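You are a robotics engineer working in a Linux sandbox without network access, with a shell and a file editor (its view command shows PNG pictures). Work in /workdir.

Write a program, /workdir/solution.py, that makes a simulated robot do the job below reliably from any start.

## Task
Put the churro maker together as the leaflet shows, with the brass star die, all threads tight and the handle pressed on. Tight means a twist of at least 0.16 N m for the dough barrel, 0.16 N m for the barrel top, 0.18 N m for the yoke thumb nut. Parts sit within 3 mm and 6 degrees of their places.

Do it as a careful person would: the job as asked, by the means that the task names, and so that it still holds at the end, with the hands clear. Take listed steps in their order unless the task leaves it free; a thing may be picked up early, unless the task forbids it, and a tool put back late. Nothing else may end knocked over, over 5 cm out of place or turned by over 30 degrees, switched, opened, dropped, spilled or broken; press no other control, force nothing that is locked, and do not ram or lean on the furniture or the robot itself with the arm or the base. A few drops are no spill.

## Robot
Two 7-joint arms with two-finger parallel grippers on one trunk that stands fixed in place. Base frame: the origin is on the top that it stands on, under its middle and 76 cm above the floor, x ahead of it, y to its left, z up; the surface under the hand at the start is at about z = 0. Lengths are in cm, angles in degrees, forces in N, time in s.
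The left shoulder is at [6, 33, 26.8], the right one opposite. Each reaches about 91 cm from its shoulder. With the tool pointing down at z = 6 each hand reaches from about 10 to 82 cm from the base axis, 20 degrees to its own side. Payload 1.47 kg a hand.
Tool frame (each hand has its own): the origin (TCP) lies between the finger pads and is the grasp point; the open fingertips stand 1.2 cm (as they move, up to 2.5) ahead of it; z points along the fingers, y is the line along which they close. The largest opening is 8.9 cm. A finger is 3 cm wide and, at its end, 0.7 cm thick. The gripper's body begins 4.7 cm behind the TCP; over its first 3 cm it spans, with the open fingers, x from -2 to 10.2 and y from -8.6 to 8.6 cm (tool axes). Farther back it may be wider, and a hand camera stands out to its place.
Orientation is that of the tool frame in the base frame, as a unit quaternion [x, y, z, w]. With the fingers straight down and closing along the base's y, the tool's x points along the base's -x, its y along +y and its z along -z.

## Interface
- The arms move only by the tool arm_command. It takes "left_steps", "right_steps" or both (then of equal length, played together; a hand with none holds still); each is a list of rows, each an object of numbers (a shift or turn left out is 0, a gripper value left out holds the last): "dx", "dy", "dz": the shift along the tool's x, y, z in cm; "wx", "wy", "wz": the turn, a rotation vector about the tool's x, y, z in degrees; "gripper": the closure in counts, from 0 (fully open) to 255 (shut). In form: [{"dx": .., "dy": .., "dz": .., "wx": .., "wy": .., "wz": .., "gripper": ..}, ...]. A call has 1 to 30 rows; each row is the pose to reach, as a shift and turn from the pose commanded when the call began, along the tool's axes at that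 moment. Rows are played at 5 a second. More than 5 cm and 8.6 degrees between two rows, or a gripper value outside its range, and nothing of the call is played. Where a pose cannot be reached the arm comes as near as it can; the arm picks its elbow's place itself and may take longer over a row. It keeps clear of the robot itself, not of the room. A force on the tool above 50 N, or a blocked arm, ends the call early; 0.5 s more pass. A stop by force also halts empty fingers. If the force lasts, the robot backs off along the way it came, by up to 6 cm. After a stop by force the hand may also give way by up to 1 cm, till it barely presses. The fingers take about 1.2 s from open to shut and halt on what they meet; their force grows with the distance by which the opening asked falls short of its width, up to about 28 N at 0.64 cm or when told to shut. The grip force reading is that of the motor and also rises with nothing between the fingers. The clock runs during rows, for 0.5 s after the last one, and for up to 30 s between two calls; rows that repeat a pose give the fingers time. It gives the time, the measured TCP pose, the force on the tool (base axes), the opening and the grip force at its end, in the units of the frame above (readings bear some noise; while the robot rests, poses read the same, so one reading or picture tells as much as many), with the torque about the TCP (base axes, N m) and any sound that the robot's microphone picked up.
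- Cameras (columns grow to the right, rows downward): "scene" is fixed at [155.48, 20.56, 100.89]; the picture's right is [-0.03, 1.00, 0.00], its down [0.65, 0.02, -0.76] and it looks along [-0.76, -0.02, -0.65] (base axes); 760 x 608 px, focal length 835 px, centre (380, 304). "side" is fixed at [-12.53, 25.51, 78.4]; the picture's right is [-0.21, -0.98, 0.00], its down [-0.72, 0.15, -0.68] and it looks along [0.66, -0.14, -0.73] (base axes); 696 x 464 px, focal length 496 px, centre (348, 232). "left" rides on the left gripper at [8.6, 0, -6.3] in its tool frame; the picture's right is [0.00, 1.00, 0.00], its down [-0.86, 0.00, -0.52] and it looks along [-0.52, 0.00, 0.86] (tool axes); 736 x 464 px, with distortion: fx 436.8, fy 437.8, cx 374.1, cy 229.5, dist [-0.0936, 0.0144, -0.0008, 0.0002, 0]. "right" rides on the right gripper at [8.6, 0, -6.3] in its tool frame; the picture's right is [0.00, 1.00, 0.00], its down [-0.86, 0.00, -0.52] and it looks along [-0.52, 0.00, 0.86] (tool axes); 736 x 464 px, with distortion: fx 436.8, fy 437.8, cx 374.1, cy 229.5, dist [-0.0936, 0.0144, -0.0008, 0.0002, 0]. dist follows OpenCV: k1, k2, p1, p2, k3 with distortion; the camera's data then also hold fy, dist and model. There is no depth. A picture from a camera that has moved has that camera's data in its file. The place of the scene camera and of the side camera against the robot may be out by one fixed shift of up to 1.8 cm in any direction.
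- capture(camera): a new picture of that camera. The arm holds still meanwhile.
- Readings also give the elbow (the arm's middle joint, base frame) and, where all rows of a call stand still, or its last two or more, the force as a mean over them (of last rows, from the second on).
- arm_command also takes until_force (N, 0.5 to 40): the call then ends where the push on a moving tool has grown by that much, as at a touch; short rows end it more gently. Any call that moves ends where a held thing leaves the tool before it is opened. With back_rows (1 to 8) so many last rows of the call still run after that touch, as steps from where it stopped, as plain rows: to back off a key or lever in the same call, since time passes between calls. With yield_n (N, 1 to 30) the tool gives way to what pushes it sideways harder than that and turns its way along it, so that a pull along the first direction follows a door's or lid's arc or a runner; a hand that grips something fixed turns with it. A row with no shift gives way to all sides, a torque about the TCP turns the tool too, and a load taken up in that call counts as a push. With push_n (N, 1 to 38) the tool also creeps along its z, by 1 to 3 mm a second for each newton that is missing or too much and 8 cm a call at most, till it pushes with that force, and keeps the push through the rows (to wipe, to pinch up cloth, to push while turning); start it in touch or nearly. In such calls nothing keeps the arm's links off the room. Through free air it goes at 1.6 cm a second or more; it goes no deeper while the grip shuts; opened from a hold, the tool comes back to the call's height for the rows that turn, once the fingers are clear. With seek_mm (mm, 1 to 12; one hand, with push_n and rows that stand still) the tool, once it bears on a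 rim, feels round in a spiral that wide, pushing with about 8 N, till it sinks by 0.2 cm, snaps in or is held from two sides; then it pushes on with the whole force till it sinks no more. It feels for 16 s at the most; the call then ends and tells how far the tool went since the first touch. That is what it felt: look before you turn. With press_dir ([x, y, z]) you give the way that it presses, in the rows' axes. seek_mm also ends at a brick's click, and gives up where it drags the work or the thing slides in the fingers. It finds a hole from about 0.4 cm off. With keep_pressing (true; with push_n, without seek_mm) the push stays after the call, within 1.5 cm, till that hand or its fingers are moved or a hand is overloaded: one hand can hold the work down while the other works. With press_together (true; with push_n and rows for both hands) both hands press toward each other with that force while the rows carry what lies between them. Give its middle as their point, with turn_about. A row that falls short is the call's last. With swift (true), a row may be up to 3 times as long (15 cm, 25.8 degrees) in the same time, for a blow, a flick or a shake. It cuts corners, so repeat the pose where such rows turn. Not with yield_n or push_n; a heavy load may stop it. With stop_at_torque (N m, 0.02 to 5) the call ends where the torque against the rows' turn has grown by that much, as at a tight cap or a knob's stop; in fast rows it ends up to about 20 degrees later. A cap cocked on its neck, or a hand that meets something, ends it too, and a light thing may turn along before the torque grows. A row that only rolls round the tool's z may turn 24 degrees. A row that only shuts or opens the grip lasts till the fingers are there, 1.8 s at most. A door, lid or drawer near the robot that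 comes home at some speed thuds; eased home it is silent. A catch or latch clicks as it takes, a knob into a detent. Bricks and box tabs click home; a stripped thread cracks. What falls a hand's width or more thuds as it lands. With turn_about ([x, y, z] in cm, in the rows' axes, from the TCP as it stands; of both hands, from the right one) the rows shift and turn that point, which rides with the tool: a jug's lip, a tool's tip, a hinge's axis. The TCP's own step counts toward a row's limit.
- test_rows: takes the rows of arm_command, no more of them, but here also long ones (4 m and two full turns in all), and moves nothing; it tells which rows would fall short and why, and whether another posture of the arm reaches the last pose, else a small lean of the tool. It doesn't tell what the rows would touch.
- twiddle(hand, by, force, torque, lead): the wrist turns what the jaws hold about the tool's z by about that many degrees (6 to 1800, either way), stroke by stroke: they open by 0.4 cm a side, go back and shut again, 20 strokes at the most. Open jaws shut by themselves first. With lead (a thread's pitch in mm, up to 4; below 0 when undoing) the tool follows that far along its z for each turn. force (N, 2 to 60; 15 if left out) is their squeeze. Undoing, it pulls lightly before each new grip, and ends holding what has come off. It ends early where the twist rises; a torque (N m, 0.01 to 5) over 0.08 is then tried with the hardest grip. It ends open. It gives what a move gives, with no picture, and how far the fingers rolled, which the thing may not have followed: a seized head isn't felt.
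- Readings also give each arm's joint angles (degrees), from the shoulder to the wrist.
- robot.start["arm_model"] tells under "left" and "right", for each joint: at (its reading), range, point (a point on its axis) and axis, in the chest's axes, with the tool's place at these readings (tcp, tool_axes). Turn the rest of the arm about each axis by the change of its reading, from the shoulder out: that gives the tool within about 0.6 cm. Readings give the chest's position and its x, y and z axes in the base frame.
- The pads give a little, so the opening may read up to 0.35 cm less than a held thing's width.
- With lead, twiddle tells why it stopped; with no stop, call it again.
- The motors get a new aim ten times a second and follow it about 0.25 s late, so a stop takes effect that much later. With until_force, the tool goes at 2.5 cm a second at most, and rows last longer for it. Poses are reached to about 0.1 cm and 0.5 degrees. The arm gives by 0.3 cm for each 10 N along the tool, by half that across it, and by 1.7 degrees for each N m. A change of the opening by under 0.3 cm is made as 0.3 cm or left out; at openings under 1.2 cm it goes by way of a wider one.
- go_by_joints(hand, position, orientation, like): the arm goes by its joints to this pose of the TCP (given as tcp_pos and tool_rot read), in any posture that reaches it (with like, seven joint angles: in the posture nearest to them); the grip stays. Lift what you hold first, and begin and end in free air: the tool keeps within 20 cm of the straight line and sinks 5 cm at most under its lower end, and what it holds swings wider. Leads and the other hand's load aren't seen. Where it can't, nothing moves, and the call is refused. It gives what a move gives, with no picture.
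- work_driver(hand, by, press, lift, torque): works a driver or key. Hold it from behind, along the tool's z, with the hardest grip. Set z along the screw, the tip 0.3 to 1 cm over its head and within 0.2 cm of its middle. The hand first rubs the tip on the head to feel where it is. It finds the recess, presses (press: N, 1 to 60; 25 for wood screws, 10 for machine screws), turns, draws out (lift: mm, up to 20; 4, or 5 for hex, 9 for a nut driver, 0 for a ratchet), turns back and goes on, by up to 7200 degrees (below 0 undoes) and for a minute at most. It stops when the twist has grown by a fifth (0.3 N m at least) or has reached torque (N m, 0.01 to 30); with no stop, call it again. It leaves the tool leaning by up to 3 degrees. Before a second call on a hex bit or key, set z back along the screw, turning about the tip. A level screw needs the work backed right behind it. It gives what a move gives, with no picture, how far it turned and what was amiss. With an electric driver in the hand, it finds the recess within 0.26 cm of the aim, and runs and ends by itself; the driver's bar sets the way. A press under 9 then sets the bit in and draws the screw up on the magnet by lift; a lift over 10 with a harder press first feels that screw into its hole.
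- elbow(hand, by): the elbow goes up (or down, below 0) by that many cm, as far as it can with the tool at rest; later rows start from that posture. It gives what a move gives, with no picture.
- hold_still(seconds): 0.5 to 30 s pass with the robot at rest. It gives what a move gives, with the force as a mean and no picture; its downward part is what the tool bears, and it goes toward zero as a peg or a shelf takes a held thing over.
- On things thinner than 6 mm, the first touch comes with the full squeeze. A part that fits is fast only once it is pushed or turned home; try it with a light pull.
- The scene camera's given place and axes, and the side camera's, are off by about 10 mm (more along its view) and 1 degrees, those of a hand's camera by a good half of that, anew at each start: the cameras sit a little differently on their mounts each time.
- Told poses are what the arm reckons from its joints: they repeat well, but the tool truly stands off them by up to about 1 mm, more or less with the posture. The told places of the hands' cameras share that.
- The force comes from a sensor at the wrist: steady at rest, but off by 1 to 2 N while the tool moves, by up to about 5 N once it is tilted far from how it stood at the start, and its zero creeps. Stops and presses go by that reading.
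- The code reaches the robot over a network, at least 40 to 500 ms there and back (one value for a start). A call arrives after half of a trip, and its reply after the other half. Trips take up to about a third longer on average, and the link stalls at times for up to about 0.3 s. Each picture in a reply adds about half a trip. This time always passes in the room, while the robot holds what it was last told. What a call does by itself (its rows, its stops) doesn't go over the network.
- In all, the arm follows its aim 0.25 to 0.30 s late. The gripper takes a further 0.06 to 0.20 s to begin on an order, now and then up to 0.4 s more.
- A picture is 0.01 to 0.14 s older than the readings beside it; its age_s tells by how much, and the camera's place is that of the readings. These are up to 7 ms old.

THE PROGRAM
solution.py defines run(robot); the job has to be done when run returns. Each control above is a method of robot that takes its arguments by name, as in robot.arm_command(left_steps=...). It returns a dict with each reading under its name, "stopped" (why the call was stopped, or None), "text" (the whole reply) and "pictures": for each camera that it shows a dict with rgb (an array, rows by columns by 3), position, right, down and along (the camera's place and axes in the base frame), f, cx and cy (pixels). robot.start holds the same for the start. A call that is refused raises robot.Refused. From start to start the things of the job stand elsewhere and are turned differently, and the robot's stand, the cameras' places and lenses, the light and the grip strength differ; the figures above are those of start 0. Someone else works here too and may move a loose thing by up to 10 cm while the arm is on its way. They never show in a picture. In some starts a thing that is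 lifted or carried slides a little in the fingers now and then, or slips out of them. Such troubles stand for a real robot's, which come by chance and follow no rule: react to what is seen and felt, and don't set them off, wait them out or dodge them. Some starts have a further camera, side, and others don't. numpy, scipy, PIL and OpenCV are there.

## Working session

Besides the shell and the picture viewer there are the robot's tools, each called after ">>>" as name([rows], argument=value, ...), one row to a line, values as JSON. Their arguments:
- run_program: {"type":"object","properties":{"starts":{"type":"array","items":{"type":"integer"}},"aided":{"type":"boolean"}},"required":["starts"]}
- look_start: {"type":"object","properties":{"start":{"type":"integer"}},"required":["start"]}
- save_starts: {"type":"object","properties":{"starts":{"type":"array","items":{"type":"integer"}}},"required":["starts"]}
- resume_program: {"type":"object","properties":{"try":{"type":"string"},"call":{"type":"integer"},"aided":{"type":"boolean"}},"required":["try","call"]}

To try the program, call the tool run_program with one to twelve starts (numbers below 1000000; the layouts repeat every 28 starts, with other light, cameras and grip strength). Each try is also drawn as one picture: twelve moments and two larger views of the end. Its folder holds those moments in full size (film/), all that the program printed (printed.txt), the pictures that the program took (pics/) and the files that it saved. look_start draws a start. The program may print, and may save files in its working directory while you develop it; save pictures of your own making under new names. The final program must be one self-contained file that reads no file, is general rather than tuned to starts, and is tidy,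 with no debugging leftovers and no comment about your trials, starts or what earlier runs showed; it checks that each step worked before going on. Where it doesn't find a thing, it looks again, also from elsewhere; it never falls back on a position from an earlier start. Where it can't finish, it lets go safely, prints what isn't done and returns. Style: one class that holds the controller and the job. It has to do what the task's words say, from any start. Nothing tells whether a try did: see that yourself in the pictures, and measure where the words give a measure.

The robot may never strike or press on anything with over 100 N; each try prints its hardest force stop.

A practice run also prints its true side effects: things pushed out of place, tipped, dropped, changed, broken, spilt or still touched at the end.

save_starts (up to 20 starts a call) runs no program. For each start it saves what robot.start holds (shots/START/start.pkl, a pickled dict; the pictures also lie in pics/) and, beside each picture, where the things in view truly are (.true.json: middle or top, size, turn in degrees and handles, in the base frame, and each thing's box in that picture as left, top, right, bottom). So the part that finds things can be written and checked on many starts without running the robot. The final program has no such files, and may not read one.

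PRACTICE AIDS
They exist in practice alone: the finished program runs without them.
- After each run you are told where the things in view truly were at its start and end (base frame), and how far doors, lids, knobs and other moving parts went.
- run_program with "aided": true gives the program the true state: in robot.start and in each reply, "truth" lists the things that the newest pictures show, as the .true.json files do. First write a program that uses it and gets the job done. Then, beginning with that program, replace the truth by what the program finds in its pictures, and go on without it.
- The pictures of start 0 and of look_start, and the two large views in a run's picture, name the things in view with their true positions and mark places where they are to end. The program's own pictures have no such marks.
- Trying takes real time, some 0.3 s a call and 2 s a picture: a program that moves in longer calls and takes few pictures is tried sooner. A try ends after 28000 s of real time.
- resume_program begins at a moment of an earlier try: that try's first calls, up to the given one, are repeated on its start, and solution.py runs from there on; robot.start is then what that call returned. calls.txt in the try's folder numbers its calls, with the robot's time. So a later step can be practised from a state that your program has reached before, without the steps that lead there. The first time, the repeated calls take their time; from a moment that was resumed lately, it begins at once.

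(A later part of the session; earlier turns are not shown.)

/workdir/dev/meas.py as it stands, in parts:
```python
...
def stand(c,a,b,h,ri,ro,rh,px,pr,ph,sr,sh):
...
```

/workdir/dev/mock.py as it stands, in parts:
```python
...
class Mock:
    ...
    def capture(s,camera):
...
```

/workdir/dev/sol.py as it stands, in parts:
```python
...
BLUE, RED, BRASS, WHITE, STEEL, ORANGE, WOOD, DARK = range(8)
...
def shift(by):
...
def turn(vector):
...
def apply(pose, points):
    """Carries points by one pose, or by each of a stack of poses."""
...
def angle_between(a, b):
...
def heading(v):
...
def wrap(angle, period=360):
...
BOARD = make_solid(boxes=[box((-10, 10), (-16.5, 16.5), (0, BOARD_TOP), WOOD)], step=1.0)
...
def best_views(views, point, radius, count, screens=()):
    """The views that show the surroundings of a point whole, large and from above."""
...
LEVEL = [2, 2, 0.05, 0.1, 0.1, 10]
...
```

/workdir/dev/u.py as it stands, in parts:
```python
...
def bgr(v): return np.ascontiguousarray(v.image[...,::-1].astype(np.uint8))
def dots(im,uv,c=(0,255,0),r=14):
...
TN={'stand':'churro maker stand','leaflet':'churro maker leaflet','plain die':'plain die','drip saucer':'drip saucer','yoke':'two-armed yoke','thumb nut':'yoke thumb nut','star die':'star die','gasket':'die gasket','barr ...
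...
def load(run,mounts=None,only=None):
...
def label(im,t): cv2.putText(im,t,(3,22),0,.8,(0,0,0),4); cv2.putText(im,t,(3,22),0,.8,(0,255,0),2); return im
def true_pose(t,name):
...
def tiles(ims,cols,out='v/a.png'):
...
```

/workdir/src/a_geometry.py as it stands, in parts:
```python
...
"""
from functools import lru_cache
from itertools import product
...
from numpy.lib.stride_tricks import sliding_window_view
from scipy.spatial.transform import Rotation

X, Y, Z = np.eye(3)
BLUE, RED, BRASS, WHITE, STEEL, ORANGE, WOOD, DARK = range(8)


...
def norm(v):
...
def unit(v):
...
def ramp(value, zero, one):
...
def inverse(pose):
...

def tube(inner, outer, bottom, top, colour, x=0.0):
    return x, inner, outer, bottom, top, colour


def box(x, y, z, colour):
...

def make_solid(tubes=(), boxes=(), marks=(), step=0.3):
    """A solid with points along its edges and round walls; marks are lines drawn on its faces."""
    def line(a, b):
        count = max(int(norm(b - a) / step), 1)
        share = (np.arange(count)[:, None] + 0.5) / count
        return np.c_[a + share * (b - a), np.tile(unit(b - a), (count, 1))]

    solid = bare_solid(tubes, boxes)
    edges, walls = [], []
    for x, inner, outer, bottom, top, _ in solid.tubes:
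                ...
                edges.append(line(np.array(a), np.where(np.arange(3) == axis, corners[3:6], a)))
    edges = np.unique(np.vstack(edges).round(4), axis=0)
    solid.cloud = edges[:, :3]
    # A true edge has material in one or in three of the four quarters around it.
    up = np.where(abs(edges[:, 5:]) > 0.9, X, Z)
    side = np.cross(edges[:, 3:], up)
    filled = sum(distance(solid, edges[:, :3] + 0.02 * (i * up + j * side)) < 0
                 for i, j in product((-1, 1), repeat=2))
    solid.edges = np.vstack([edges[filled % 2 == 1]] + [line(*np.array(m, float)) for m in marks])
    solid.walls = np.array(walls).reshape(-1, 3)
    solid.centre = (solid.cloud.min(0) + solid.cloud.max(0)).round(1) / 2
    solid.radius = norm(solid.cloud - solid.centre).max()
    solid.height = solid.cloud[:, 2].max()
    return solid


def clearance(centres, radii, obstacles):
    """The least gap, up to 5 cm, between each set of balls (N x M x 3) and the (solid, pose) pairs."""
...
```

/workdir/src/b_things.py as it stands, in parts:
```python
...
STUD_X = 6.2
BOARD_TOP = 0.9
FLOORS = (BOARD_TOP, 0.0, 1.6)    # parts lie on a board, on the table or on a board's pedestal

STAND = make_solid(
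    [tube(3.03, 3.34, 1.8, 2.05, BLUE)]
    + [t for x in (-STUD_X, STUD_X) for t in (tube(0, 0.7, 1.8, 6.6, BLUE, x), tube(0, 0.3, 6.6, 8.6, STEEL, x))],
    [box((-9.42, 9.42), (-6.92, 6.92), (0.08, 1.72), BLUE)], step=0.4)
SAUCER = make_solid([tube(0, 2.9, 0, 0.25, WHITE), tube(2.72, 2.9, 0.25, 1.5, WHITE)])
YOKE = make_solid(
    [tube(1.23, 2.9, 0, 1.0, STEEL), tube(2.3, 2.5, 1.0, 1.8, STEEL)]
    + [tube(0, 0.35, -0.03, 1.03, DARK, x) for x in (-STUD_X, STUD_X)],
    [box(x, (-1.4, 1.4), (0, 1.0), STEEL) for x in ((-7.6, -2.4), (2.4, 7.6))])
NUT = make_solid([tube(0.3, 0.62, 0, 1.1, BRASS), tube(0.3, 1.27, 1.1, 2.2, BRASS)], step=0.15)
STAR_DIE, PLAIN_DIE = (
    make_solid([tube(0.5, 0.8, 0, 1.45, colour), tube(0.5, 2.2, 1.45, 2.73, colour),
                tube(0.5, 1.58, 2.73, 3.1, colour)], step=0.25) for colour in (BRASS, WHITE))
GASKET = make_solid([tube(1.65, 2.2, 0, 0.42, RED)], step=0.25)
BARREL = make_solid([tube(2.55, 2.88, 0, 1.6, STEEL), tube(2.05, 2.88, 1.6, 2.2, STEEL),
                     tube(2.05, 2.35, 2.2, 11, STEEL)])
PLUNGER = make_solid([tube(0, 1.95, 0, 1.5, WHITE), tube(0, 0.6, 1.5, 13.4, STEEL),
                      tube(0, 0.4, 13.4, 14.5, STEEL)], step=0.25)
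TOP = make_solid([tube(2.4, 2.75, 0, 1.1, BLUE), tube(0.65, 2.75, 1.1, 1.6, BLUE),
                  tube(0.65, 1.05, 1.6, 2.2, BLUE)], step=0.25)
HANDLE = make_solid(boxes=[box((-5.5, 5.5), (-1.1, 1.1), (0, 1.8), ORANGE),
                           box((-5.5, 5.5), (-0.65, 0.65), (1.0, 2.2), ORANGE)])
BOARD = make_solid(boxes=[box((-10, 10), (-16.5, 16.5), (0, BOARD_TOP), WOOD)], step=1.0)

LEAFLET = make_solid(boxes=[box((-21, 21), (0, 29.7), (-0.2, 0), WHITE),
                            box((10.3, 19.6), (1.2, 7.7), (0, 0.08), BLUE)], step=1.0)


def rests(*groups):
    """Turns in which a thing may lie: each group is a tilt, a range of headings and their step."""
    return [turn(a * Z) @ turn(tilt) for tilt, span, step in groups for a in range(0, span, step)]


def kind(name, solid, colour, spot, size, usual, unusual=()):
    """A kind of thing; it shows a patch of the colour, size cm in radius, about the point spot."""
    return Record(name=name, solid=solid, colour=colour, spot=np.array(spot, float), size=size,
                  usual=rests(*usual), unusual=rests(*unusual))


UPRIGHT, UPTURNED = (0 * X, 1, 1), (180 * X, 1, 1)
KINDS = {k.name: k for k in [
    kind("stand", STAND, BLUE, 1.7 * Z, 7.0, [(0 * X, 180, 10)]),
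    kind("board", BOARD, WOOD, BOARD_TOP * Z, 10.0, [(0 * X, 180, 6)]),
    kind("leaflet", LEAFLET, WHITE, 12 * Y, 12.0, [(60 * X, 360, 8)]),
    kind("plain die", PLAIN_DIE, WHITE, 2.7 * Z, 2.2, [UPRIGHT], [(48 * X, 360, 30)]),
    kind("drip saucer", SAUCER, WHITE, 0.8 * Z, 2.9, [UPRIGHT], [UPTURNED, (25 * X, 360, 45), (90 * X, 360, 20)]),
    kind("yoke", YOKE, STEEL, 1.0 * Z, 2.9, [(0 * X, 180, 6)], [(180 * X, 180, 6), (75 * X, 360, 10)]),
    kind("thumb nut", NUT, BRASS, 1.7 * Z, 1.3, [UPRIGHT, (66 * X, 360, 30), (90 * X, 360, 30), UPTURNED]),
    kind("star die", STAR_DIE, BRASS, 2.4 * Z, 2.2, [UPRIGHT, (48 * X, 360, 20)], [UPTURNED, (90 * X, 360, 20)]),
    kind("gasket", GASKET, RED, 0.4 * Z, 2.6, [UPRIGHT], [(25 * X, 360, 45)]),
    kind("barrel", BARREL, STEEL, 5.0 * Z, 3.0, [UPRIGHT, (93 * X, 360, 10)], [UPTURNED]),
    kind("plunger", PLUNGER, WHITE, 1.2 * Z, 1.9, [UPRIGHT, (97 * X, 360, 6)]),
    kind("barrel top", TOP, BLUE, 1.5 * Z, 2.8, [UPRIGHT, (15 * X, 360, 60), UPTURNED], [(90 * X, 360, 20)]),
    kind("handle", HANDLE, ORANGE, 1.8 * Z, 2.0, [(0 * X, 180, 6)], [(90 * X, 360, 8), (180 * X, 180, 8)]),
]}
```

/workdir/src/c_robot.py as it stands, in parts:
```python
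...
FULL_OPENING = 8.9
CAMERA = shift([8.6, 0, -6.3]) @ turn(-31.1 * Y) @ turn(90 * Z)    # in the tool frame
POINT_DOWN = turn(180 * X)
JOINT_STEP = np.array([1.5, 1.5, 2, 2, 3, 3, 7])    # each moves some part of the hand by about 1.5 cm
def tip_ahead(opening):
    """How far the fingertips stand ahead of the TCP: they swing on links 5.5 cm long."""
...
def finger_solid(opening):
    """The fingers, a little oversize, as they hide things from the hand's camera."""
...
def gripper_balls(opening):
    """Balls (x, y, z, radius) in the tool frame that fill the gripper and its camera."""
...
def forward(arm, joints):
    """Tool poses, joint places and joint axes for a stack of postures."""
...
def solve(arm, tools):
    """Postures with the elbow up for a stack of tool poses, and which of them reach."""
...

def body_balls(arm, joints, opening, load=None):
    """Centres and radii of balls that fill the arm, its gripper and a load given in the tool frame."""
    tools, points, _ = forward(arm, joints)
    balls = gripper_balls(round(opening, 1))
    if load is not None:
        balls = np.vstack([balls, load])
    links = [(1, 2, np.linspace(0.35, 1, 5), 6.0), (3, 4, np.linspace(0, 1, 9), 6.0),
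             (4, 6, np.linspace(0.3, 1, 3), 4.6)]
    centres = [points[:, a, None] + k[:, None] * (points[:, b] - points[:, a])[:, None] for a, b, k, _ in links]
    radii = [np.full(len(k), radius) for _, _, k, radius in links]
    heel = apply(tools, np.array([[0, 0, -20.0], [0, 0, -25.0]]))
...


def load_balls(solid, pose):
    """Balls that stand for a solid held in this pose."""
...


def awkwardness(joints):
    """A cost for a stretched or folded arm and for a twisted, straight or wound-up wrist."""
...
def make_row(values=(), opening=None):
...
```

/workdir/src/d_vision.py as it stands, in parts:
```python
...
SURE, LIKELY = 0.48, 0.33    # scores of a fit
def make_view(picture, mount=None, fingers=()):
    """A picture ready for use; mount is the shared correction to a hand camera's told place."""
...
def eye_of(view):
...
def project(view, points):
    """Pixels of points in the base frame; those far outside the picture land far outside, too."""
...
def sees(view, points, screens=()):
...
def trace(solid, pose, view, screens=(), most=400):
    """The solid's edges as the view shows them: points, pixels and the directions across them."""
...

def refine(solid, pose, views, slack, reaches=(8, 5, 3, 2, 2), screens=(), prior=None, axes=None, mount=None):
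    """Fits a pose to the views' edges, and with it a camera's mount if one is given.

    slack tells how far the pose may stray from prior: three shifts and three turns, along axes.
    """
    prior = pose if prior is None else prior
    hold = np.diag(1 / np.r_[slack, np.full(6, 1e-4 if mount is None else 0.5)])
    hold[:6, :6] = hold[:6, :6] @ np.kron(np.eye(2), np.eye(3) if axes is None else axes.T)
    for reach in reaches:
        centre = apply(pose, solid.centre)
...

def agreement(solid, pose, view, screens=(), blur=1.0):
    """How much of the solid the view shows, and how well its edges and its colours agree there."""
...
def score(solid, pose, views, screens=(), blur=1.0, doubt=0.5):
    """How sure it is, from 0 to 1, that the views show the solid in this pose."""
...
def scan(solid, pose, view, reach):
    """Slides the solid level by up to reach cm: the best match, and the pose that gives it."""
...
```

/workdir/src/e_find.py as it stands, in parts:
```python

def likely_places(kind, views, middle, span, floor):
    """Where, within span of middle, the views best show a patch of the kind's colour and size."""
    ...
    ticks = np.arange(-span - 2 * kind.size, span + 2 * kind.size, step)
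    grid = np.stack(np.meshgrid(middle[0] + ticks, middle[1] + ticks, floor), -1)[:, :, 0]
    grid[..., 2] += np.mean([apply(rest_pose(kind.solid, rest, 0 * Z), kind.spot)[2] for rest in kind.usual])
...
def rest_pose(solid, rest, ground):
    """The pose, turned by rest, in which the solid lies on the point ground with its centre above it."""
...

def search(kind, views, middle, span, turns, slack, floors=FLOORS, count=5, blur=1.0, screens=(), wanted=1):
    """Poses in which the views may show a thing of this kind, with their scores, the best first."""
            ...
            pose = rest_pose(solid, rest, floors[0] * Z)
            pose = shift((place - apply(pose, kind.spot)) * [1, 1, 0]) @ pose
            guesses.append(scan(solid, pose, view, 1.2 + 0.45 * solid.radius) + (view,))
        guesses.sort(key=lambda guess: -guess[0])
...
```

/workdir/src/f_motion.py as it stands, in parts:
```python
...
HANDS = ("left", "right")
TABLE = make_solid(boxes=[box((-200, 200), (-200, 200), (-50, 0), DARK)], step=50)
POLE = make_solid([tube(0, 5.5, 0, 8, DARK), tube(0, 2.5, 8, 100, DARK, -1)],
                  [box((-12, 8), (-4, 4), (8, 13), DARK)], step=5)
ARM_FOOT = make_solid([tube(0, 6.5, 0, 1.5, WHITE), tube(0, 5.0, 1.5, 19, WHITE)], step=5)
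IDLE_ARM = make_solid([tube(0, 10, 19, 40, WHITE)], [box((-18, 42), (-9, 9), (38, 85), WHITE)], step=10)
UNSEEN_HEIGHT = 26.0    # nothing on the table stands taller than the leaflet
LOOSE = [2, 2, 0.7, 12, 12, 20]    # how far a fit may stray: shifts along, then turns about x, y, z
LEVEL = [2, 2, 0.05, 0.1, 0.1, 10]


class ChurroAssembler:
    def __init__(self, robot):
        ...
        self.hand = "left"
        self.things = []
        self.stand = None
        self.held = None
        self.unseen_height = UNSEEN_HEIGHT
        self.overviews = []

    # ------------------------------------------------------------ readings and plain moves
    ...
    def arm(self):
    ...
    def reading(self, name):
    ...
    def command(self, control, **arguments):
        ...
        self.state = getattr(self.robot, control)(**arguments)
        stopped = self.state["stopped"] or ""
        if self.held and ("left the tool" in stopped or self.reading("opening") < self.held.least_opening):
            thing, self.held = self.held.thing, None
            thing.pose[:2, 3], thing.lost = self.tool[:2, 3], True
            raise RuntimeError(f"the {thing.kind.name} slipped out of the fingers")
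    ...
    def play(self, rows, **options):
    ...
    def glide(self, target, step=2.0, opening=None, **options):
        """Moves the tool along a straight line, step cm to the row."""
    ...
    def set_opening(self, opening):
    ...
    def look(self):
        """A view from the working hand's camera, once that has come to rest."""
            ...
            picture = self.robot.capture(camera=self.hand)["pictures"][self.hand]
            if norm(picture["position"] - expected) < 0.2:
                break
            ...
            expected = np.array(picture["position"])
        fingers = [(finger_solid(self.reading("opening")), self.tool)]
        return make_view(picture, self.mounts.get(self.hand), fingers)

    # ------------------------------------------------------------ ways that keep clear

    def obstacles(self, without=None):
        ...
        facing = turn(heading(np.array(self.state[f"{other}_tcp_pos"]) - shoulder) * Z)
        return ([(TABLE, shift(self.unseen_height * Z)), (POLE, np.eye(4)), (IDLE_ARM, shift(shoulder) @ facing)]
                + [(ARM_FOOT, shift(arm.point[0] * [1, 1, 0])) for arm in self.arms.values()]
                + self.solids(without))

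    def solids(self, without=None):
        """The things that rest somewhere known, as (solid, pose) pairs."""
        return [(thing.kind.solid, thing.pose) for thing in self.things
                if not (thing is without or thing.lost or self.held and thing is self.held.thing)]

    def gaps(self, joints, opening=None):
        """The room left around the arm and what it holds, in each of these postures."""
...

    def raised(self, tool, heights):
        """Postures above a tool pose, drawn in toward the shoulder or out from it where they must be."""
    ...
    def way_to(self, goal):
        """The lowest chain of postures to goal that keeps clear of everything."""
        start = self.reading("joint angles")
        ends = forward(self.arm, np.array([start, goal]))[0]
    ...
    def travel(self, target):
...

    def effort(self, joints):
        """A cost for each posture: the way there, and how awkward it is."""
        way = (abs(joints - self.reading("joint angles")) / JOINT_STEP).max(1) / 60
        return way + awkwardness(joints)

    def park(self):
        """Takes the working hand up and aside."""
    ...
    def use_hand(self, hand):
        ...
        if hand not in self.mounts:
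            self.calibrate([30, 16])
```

View /workdir/v/a.png

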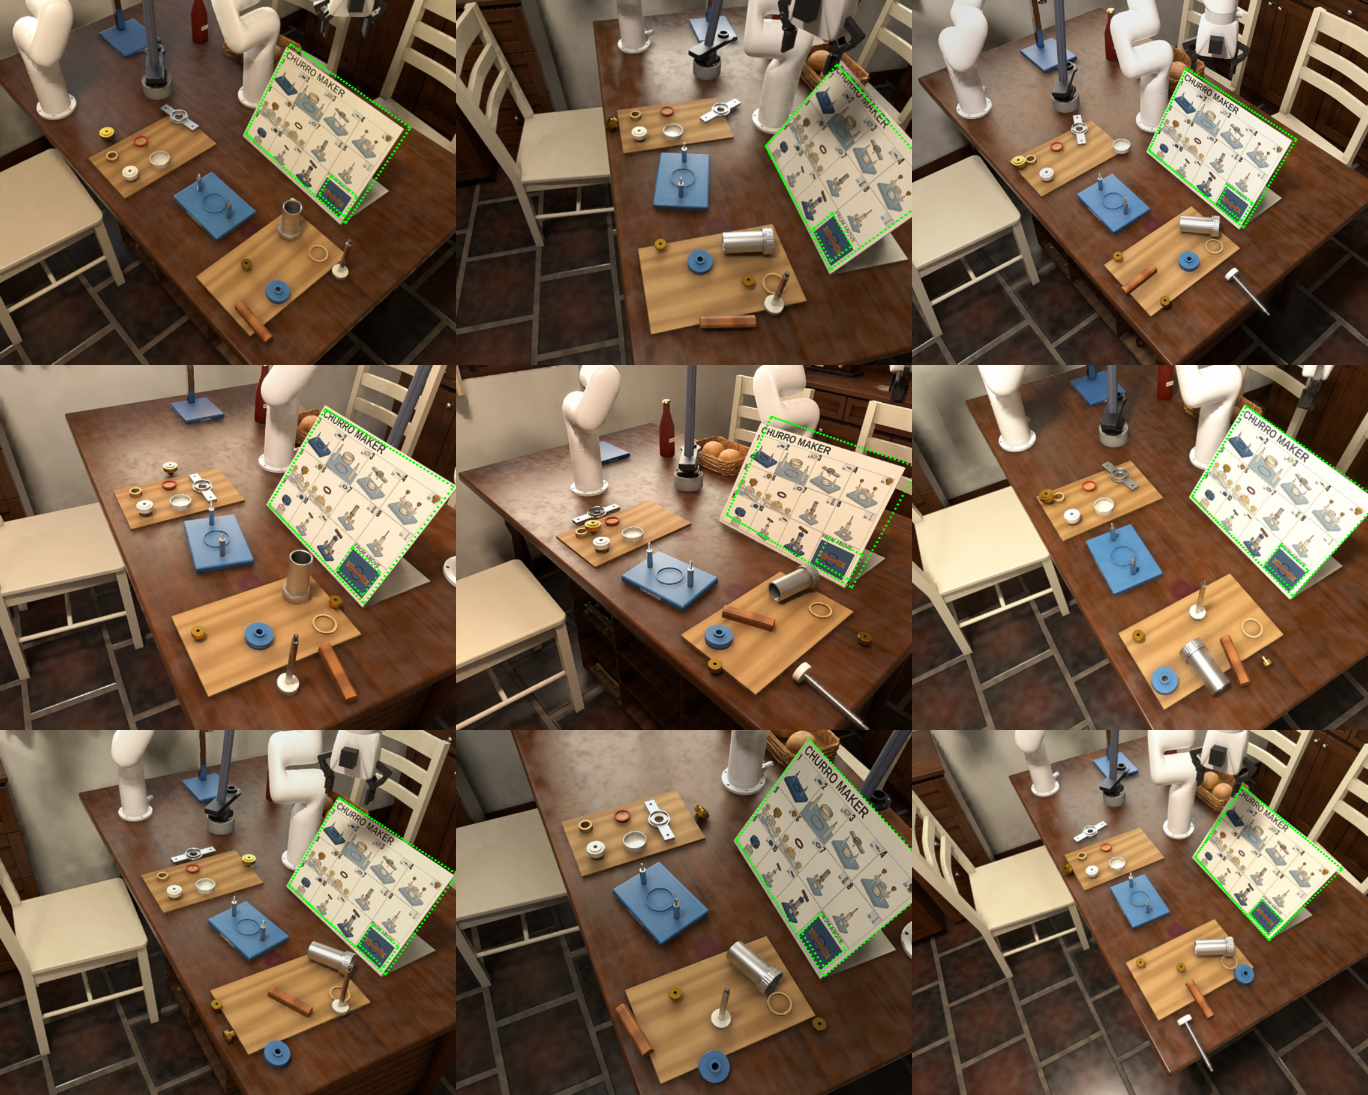

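```bash
cd /workdir && python3 - <<'E'
s=open('src/b_things.py').read()
s=s.replace('kind("leaflet", LEAFLET, WHITE, 12 * Y, 12.0, [(60 * X, 360, 8)])','kind("leaflet", LEAFLET, BLUE, [15, 4.5, 0], 4.0, [(60 * X, 360, 5)])')
open('src/b_things.py','w').write(s)
s=open('src/e_find.py').read().replace("1.2 + 0.45 * solid.radius","2 + 0.8 * kind.size")
open('src/e_find.py','w').write(s)
E
cat > dev/t.py <<'E'
from u import *
C=pickle.load(open('dev/cal.pkl','rb')); ims=[]
for s in C:
    V,T,M=load(f'009_start{s}',C[s][0]); S=V[0]; V=[v for v in V if v.hand=='left'][:-3]; mid=C[s][1][:3,3]
    k=KINDS['stand']; g=search(k,[S],np.array([45,15,0]),65,k.usual,LEVEL,[0.],4,1.5)[0][1]; S.told=shift(mid-g[:3,3])@S.told
    k=KINDS['leaflet']; t=[t for t in T if t['name']==TN['leaflet']][0]; P=shift(t['centre'])@turn(t['yaw']*Z)@shift([0,-8.5,-13])@turn(60*X)
    o=[]
    for W in([S],V+[S]):
        r=search(k,W,mid,75,k.usual,LEVEL,[0.3],8,2,[(STAND,C[s][1])])
        if len(W)==1:
            q=refine(LEAFLET,r[0][1],V,[2,2,.3,.5,.5,5],(25,18,12,8,5,3,3,2)); r=r[:1]+[(score(LEAFLET,q,V),q)]
        else: r=r[:1]
        o+=[f'{a:.2f} {(p-P)[:3,3]@turn(t["yaw"]*Z)[:3,:3]} {wrap(heading(p[:,0])-t["yaw"]):.0f} {angle_between(p[:3,2],Z):.1f}|' for a,p in r]
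    print(s,*o)
    v=max(V,key=lambda v:agreement(LEAFLET,q,v)[0]); ims.append(cv2.resize(dots(bgr(v),trace(LEAFLET,q,v).pixels,r=24),(490,309)))
tiles(ims[:6],3)
E
time python3 dev/t.py
```

```text
29 0.58 [ 0.14 -0.53  0.12] -0 60.0| 0.26 [-0.18 -1.31  0.6 ] 0 59.6| 0.58 [ 0.12 -0.52  0.11] -0 60.0|
31 0.56 [-0.55 -1.54  0.08] 0 60.0| 0.44 [-0.24 -1.08  0.38] -0 59.7| 0.56 [-0.53 -1.55  0.09] 0 60.0|
32 0.34 [0.97 0.07 0.1 ] -1 60.0| 0.42 [ 0.25 -1.07  0.36] -0 59.7| 0.39 [ 1.   -0.14  0.1 ] -0 60.0|
37 0.63 [-0.35 -1.24  0.11] -1 60.0| 0.56 [-0.07 -1.18  0.34] -0 59.7| 0.63 [-0.34 -1.23  0.11] -1 60.0|
40 0.44 [ 0.28 -0.13  0.12] 2 60.0| 0.58 [-0.01 -1.26  0.43] -0 59.4| 0.40 [ 0.31 -0.28  0.11] 2 60.0|
44 0.49 [-0.32 -4.3   0.08] 5 60.0| 0.40 [ 0.3  -1.86  0.38] 1 59.9| 0.49 [-0.32 -4.3   0.08] 5 60.0|
45 0.47 [ 0.26 -1.23  0.11] 0 60.0| 0.34 [ 0.39 -1.15  0.22] 0 60.1| 0.52 [ 0.33 -1.16  0.13] 1 60.0|
49 0.61 [-0.17 -0.88  0.13] -1 60.0| 0.50 [ 0.08 -1.09  0.59] 0 59.4| 0.62 [-0.18 -0.85  0.12] -1 60.0|
50 0.47 [ 0.29 -1.1   0.09] -0 60.0| 0.39 [-0.21 -1.28  0.45] -0 59.6| 0.47 [ 0.28 -1.1   0.09] -0 60.0|
55 0.52 [-0.39  0.17  0.12] 3 60.0| 0.40 [ 0.07 -1.23  0.4 ] 0 59.9| 0.49 [-0.2  -0.59  0.1 ] 2 60.0|
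real	0m14.893s
user	0m14.664s
sys	0m0.196s
```

View /workdir/v/a.png

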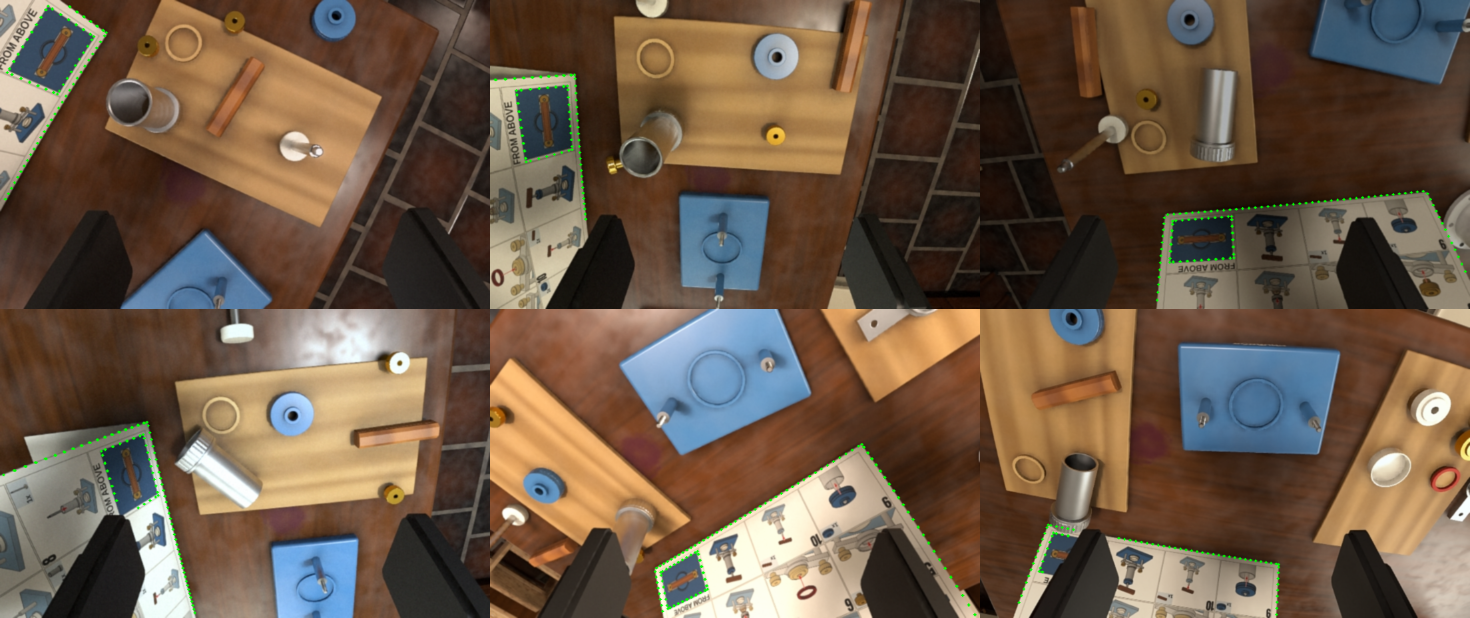

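```bash
cd /workdir && cat > dev/t.py <<'E'
from u import *
C=pickle.load(open('dev/cal.pkl','rb')); A={}
g=np.stack(np.meshgrid(np.arange(-11,11,.05),np.arange(-17.5,17.5,.05),[0.]),-1)[:,:,0]
for s in C:
    V,T,M=load(f'009_start{s}',C[s][0]); V=[v for v in V if v.hand=='left'][:-3]
    for t in T:
        if t['name'].endswith('board'):
            p=refine(BOARD,true_pose(t,'board'),V,LEVEL)
            for z in((2.4,1.6) if 'die' in t['name'] else(1.4,)):
                for v in best_views(V,p[:3,3],16,2): A.setdefault(z,[]).append(cv2.remap(bgr(v),project(v,apply(p,g+z*Z)).astype(np.float32),None,1))
ims=[]
for z in(2.4,1.6,1.4):
    im=np.median(A[z],0).astype(np.uint8); im[350%40::40,::4]=255; im[::4,220%40::40]=255; im[350]=im[:,220]=0; ims.append(label(im,str(z)))
tiles(ims,3)
E
time python3 dev/t.py
```

```text
real	0m4.006s
user	0m3.799s
sys	0m0.204s
```

View /workdir/v/a.png

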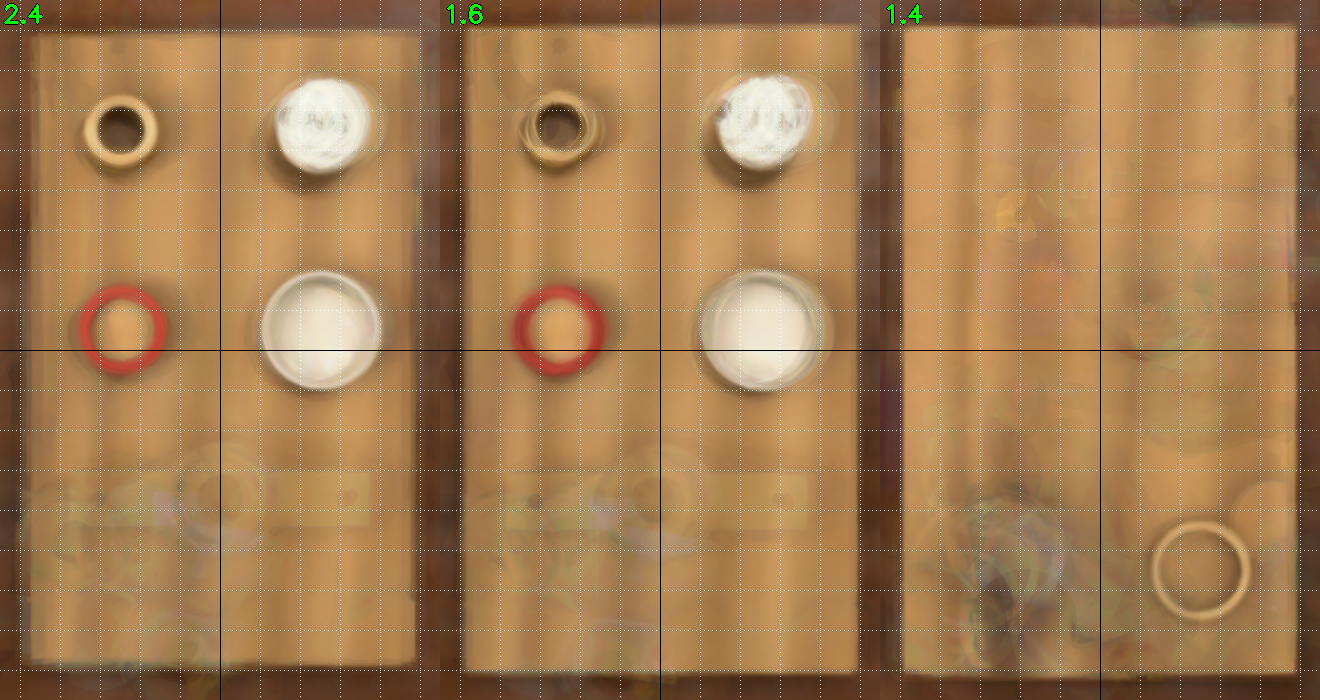

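```bash
cd /workdir && python3 - <<'E'
s=open('src/a_geometry.py').read()
s=s.replace("def make_solid(tubes=(), boxes=(), marks=(), step=0.3):\n    \"\"\"A solid with points along its edges and round walls; marks are lines drawn on its faces.\"\"\"","def make_solid(tubes=(), boxes=(), step=0.3):\n    \"\"\"A solid with points along its edges and round walls.\"\"\"")
s=s.replace("np.vstack([edges[filled % 2 == 1]] + [line(*np.array(m, float)) for m in marks])","edges[filled % 2 == 1]")
s=s.replace("from scipy.spatial.transform","from scipy.optimize import least_squares\nfrom scipy.spatial import Delaunay\nfrom scipy.spatial.transform")
s=s.replace('''def tube(inner''','''def tilt_of(pose):
    return angle_between(pose[..., :3, 2], Z)


def turned(pose, vector, point):
    """The pose turned about a point, both given in the base frame."""
    return shift(point) @ turn(vector) @ shift(-point) @ pose


def levelled(pose, point=0 * Z):
    """The pose set upright about one of its own points."""
    return turned(pose, unit(np.cross(pose[:3, 2], Z)) * tilt_of(pose), apply(pose, point))


def disc(middle, radius, step):
    """A grid of points on the table around middle."""
    ticks = np.arange(-(radius // step), radius // step + 1) * step
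    offsets = np.array(list(product(ticks, ticks, [0])))
    return middle * FLAT + offsets[norm(offsets) <= radius]


def tube(inner''',1).replace("X, Y, Z = np.eye(3)\n","X, Y, Z = np.eye(3)\nFLAT = X + Y\n")
open('src/a_geometry.py','w').write(s)

s=open('src/b_things.py').read()
i=s.index("BOARD = make_solid")
s=s[:i]+'''BOARD = make_solid(boxes=[box((-10, 10), (-16.5, 16.5), (0, BOARD_TOP), WOOD)], step=1.0)
LEAFLET = make_solid(boxes=[box((-21, 21), (0, 29.7), (-0.2, 0), WHITE),
                            box((10.3, 19.6), (1.2, 7.7), (0, 0.08), BLUE)], step=1.0)
LEAFLET_AND_PROP = make_solid(boxes=[box((-21.7, 21.7), (low, high), (-depth, 0.8), WHITE)
                                     for low, high, depth in ((-1, 30.5, 2), (2, 24, 7), (5, 16, 15))], step=5)
# The boards' holders: the solid, its place from a board's middle (to any side) and what may cover it.
HOLDERS = [(make_solid([tube(1.2, 1.85, 0, 1.5, WOOD)]), (5, 11), ("star die", "plain die")),
           (make_solid([tube(2.1, 2.5, 0, 0.5, WOOD)]), (5, 11), ("plunger",)),
           (make_solid([tube(0, 1.8, 0, 0.7, WOOD)]), (5, 1), ("gasket",))]


def rests(*groups):
    """Turns in which a thing may lie: each group is a tilt, a range of headings and their step."""
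    return [turn(a * Z) @ turn(tilt) for tilt, span, step in groups for a in range(0, span, step)]


def make_kind(name, solid, colour, spot, size, usual, unusual=(), floors=FLOORS, slack=LOOSE, hull=None):
    """A kind of thing; it shows a patch of the colour, size cm in radius, about the point spot."""
    return Record(name=name, solid=solid, colour=colour, spot=np.array(spot, float), size=size, floors=floors,
                  usual=rests(*usual), unusual=rests(*unusual), slack=slack, hull=hull or solid)


UPRIGHT, UPTURNED, ON_EDGE = (0 * X, 1, 1), (180 * X, 1, 1), (90 * Y, 360, 20)
KINDS = {kind.name: kind for kind in [
    make_kind("stand", STAND, BLUE, 1.7 * Z, 7.0, [(0 * X, 180, 10)], floors=[0.08], slack=LEVEL),
    make_kind("board", BOARD, WOOD, BOARD_TOP * Z, 10.0, [(0 * X, 180, 6)], floors=[0.0], slack=LEVEL),
    make_kind("leaflet", LEAFLET, BLUE, [15, 4.5, 0], 4.0, [(60 * X, 360, 5)], floors=[0.5], slack=LEVEL,
              hull=LEAFLET_AND_PROP),
    make_kind("gasket", GASKET, RED, 0.4 * Z, 2.6, [UPRIGHT], [(25 * Y, 360, 45)]),
    make_kind("barrel top", TOP, BLUE, 1.5 * Z, 2.8, [UPRIGHT, (15 * Y, 360, 60), UPTURNED], [ON_EDGE]),
    make_kind("drip saucer", SAUCER, WHITE, 0.8 * Z, 2.9, [UPRIGHT], [UPTURNED, (20 * Y, 360, 45), ON_EDGE]),
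    make_kind("star die", STAR_DIE, BRASS, 2.4 * Z, 2.2, [UPRIGHT, (48 * Y, 360, 20)], [UPTURNED, ON_EDGE]),
    make_kind("plain die", PLAIN_DIE, WHITE, 2.7 * Z, 2.2, [UPRIGHT], [(48 * Y, 360, 30)]),
    make_kind("handle", HANDLE, ORANGE, 1.8 * Z, 2.0, [(0 * X, 180, 6)],
              [(90 * X, 360, 8), (180 * X, 180, 8), ON_EDGE]),
    make_kind("thumb nut", NUT, BRASS, 1.7 * Z, 1.3, [UPRIGHT, (62 * Y, 360, 30), (90 * Y, 360, 30), UPTURNED]),
    make_kind("plunger", PLUNGER, WHITE, 1.2 * Z, 1.9, [UPRIGHT, (98 * Y, 360, 6)]),
    make_kind("yoke", YOKE, STEEL, 1.0 * Z, 2.9, [(0 * X, 180, 6)], [(180 * X, 180, 6), (75 * X, 360, 10)]),
    make_kind("barrel", BARREL, STEEL, 5.0 * Z, 3.0, [UPRIGHT, (93 * Y, 360, 10)], [UPTURNED]),
]}


def band(width, bottom, top, x=0.0, is_round=True, cost=0.0, squeeze=1.0):
    """A place to grip a part: the fingers close to squeeze cm under its width, across an upright line."""
    return Record(width=width, bottom=bottom, top=top, x=x, is_round=is_round, cost=cost, squeeze=squeeze)


BANDS = {
    "drip saucer": [band(5.8, 0, 1.5)],
    "yoke": [band(5.8, 0, 1.0)] + [band(2.8, 0, 1.0, x, False, 0.6) for x in (-4.7, 4.7)],
    "thumb nut": [band(2.55, 1.1, 2.2)],
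    "star die": [band(4.4, 1.45, 2.73)],
    "gasket": [band(4.4, 0, 0.45, squeeze=0.25)],
    "barrel": [band(4.7, 8, 11), band(4.7, 5, 8)],
    "plunger": [band(1.2, 10.6, 13.4), band(1.2, 6.5, 9.5), band(1.2, 3, 6)],
    "barrel top": [band(5.6, 0, 1.6)],
    "handle": [band(2.2, 0, 1.8, x, False, abs(x) / 3) for x in (0, -3, 3)],
}


def make_step(name, mate, seat, inside, hover, x=0.0, pitch=0.0, tight=0.0, is_round=True):
    """A step of the leaflet. The heights are those of the part's bottom: seat when it is home, inside
    when it has surely gone onto its mate, hover when it is clear above it, rest before it is screwed."""
    return Record(name=name, mate=mate, seat=seat, inside=inside, hover=hover, x=x, pitch=pitch, tight=tight,
                  is_round=is_round, rest=seat + (THREAD_LENGTH if pitch else 0))


THREAD_LENGTH = 0.6
STEPS = [
    make_step("drip saucer", "stand", 1.8, 2.0, 3.2),
    make_step("yoke", "stand", 6.6, 7.2, 9.6, is_round=False),
    make_step("thumb nut", "stand", 7.6, 8.42, 9.6, -STUD_X, pitch=0.1, tight=0.18),
    make_step("thumb nut", "stand", 7.6, 8.42, 9.6, STUD_X, pitch=0.1, tight=0.18),
    make_step("star die", "yoke", 6.2, 6.7, 9.3),
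    make_step("gasket", "star die", 8.93, 9.5, 10.5),
    make_step("barrel", "yoke", 7.7, 8.6, 10.3, pitch=0.2, tight=0.16),
    make_step("plunger", "barrel", 9.3, 10.5, 19.7),
    make_step("barrel top", "plunger", 17.7, 18.52, 24.8, pitch=0.2, tight=0.16),
    make_step("handle", "plunger", 22.7, 23.3, 24.8, is_round=False),
]
'''
s=s.replace("pedestal\n","pedestal\nLOOSE = [2, 2, 0.7, 12, 12, 20]    # how far a fit may stray: shifts along, then turns about x, y, z\nLEVEL = [2, 2, 0.03, 0.1, 0.1, 10]\n",1)
open('src/b_things.py','w').write(s)

s=open('src/c_robot.py').read()
i=s.index("def body_balls"); j=s.index("def load_balls")
s=s[:i]+'''def body_balls(arm, joints, riders):
    """Centres and radii of balls that fill the arm, with riders: balls given in the tool frame."""
    tools, points, _ = forward(arm, joints)
    balls = np.vstack([(0, 0, -20, 4.5), (0, 0, -25, 4.5), *riders])
    links = [(1, 2, np.linspace(0.35, 1, 5), 6.0), (3, 4, np.linspace(0, 1, 9), 6.0),
             (4, 6, np.linspace(0.3, 1, 3), 4.6)]
    centres = [points[:, a, None] + k[:, None] * (points[:, b] - points[:, a])[:, None] for a, b, k, _ in links]
    radii = [np.full(len(k), radius) for _, _, k, radius in links]
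    return np.concatenate([apply(tools, balls[:, :3])] + centres, 1), np.concatenate([balls[:, 3]] + radii)


'''+s[j:]+'''

# ---------------------------------------------------------------- grasps

SPARE = 1.2    # how much wider than a part the fingers open
SPINS = 24
FINE_PLACES = list(product((0, -0.9, 0.9), (0.5, *np.linspace(0, 1, 12))))


@lru_cache(maxsize=None)
def grasps_of(name):
    """Tool poses in a part's frame and their costs, by band, lean, fine place and spin about its axis."""
    leans = np.arange(-165, 181, 15)
    spins = np.array([turn(a * Z) for a in np.arange(SPINS) * 360 / SPINS])
    poses = np.empty((len(BANDS[name]), len(leans), len(FINE_PLACES), SPINS, 4, 4))
    costs = np.full(poses.shape[:4], np.inf)
    for index in np.ndindex(poses.shape[:3]):
        grip, lean, (aside, share) = BANDS[name][index[0]], leans[index[1]], FINE_PLACES[index[2]]
        length, tip = grip.top - grip.bottom, tip_ahead(grip.width)
        depth = 0.2 - length / 2 + share * (length + 0.3)
        pose = (shift([grip.x, 0, grip.bottom + length / 2]) @ turn(lean * Y) @ POINT_DOWN
                @ shift([aside, 0, depth - tip]))
        poses[index] = spins @ pose
        x, _, z = apply(inverse(pose), np.linspace([grip.x, 0, grip.bottom], [grip.x, 0, grip.top], 30)).T
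        covered = length * np.mean(np.minimum(1.5 - abs(x), tip - z) > 0.08 + 0.2 * abs(np.sin(np.radians(lean))))
        if covered > 0.2:
            cost = grip.cost + 0.15 * abs(aside) + 1.5 * ramp(covered, min(0.9 * length, 2.2), 0.2) ** 2 + 0.1 * share
            costs[index][::1 if grip.is_round else SPINS // 2] = cost
    for grip, pose, cost in zip(BANDS[name], poses, costs):
        usable, balls = np.isfinite(cost), gripper_balls(grip.width)
        gaps = clearance(apply(pose[usable], balls[:, :3]), balls[:, 3] + 0.3 * (balls[:, 3] > 1),
                         [(KINDS[name].solid, np.eye(4))])
        cost[usable] += np.where(gaps < -0.05, np.inf, 0)
    return poses, costs


def standoff(solid, grasp):
    """The shift back along the tool that takes the fingertips clear of a part."""
    x, _, z = apply(inverse(grasp), solid.cloud).T
    return shift(-max(4.5 - z[abs(x) < 4].min(initial=0), 5.5) * Z)
'''
open('src/c_robot.py','w').write(s)

s=open('src/e_find.py').read()
i=s.index("def search(")
s=s[:i].replace("def likely_places(kind, views, middle, span, floor):","def likely_places(kind, views, middle, span):").replace("middle[1] + ticks, floor)","middle[1] + ticks, kind.floors[0])")+'''def fit_at(kind, views, place, turns, blur):
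    """The pose, from among the turns, that best explains the views around a place."""
    solid, guesses, fits = kind.solid, [], []
    for view, rest in product(views[:2 if len(turns) < 45 else 1], turns):
        pose = rest_pose(solid, rest, kind.floors[0] * Z)
        pose = shift((place - apply(pose, kind.spot)) * FLAT) @ pose
        guesses.append(scan(solid, pose, view, 2 + 0.8 * kind.size) + (view,))
    guesses.sort(key=lambda guess: -guess[0])
    tilts = [tuple(guess[1][2, :3].round(2)) for guess in guesses]
    for i, (_, pose, view) in enumerate(guesses):
        if i < 3 or tilts[i] not in tilts[:i]:
            pose = refine(solid, pose, [view], kind.slack, (5, 3))
            sight = eye_of(view)[:3, 3] - apply(pose, solid.centre)
            lowest = apply(pose, solid.cloud)[:, 2].min()
            pose = max((shift(sight / sight[2] * (floor - lowest)) @ pose for floor in kind.floors),
                       key=lambda slid: score(solid, slid, views, blur=2.5))
            fits.append(refine(solid, pose, views, kind.slack, (8, 5, 3)))
    return max(fits, key=lambda fit: score(solid, fit, views, blur=1.5 * blur))


def overlaps(solid, pose, others):
    balls = load_balls(solid, pose)
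    return clearance(balls[None, :, :3], 0.0, others)[0] < -0.6


def search(kind, views, middle, span, screens=(), turns=None, tries=20, wanted=1, blur=1.0):
    """Poses in which the views may show a thing of this kind, with their scores, the best first."""
    solid, found = kind.solid, []
    for place in likely_places(kind, views, middle, span):
        taken = [(solid, pose) for sureness, pose in found if sureness > SURE]
        if len(taken) >= wanted or not tries:
            break
        chosen = best_views(views, place, solid.radius, 4, screens)
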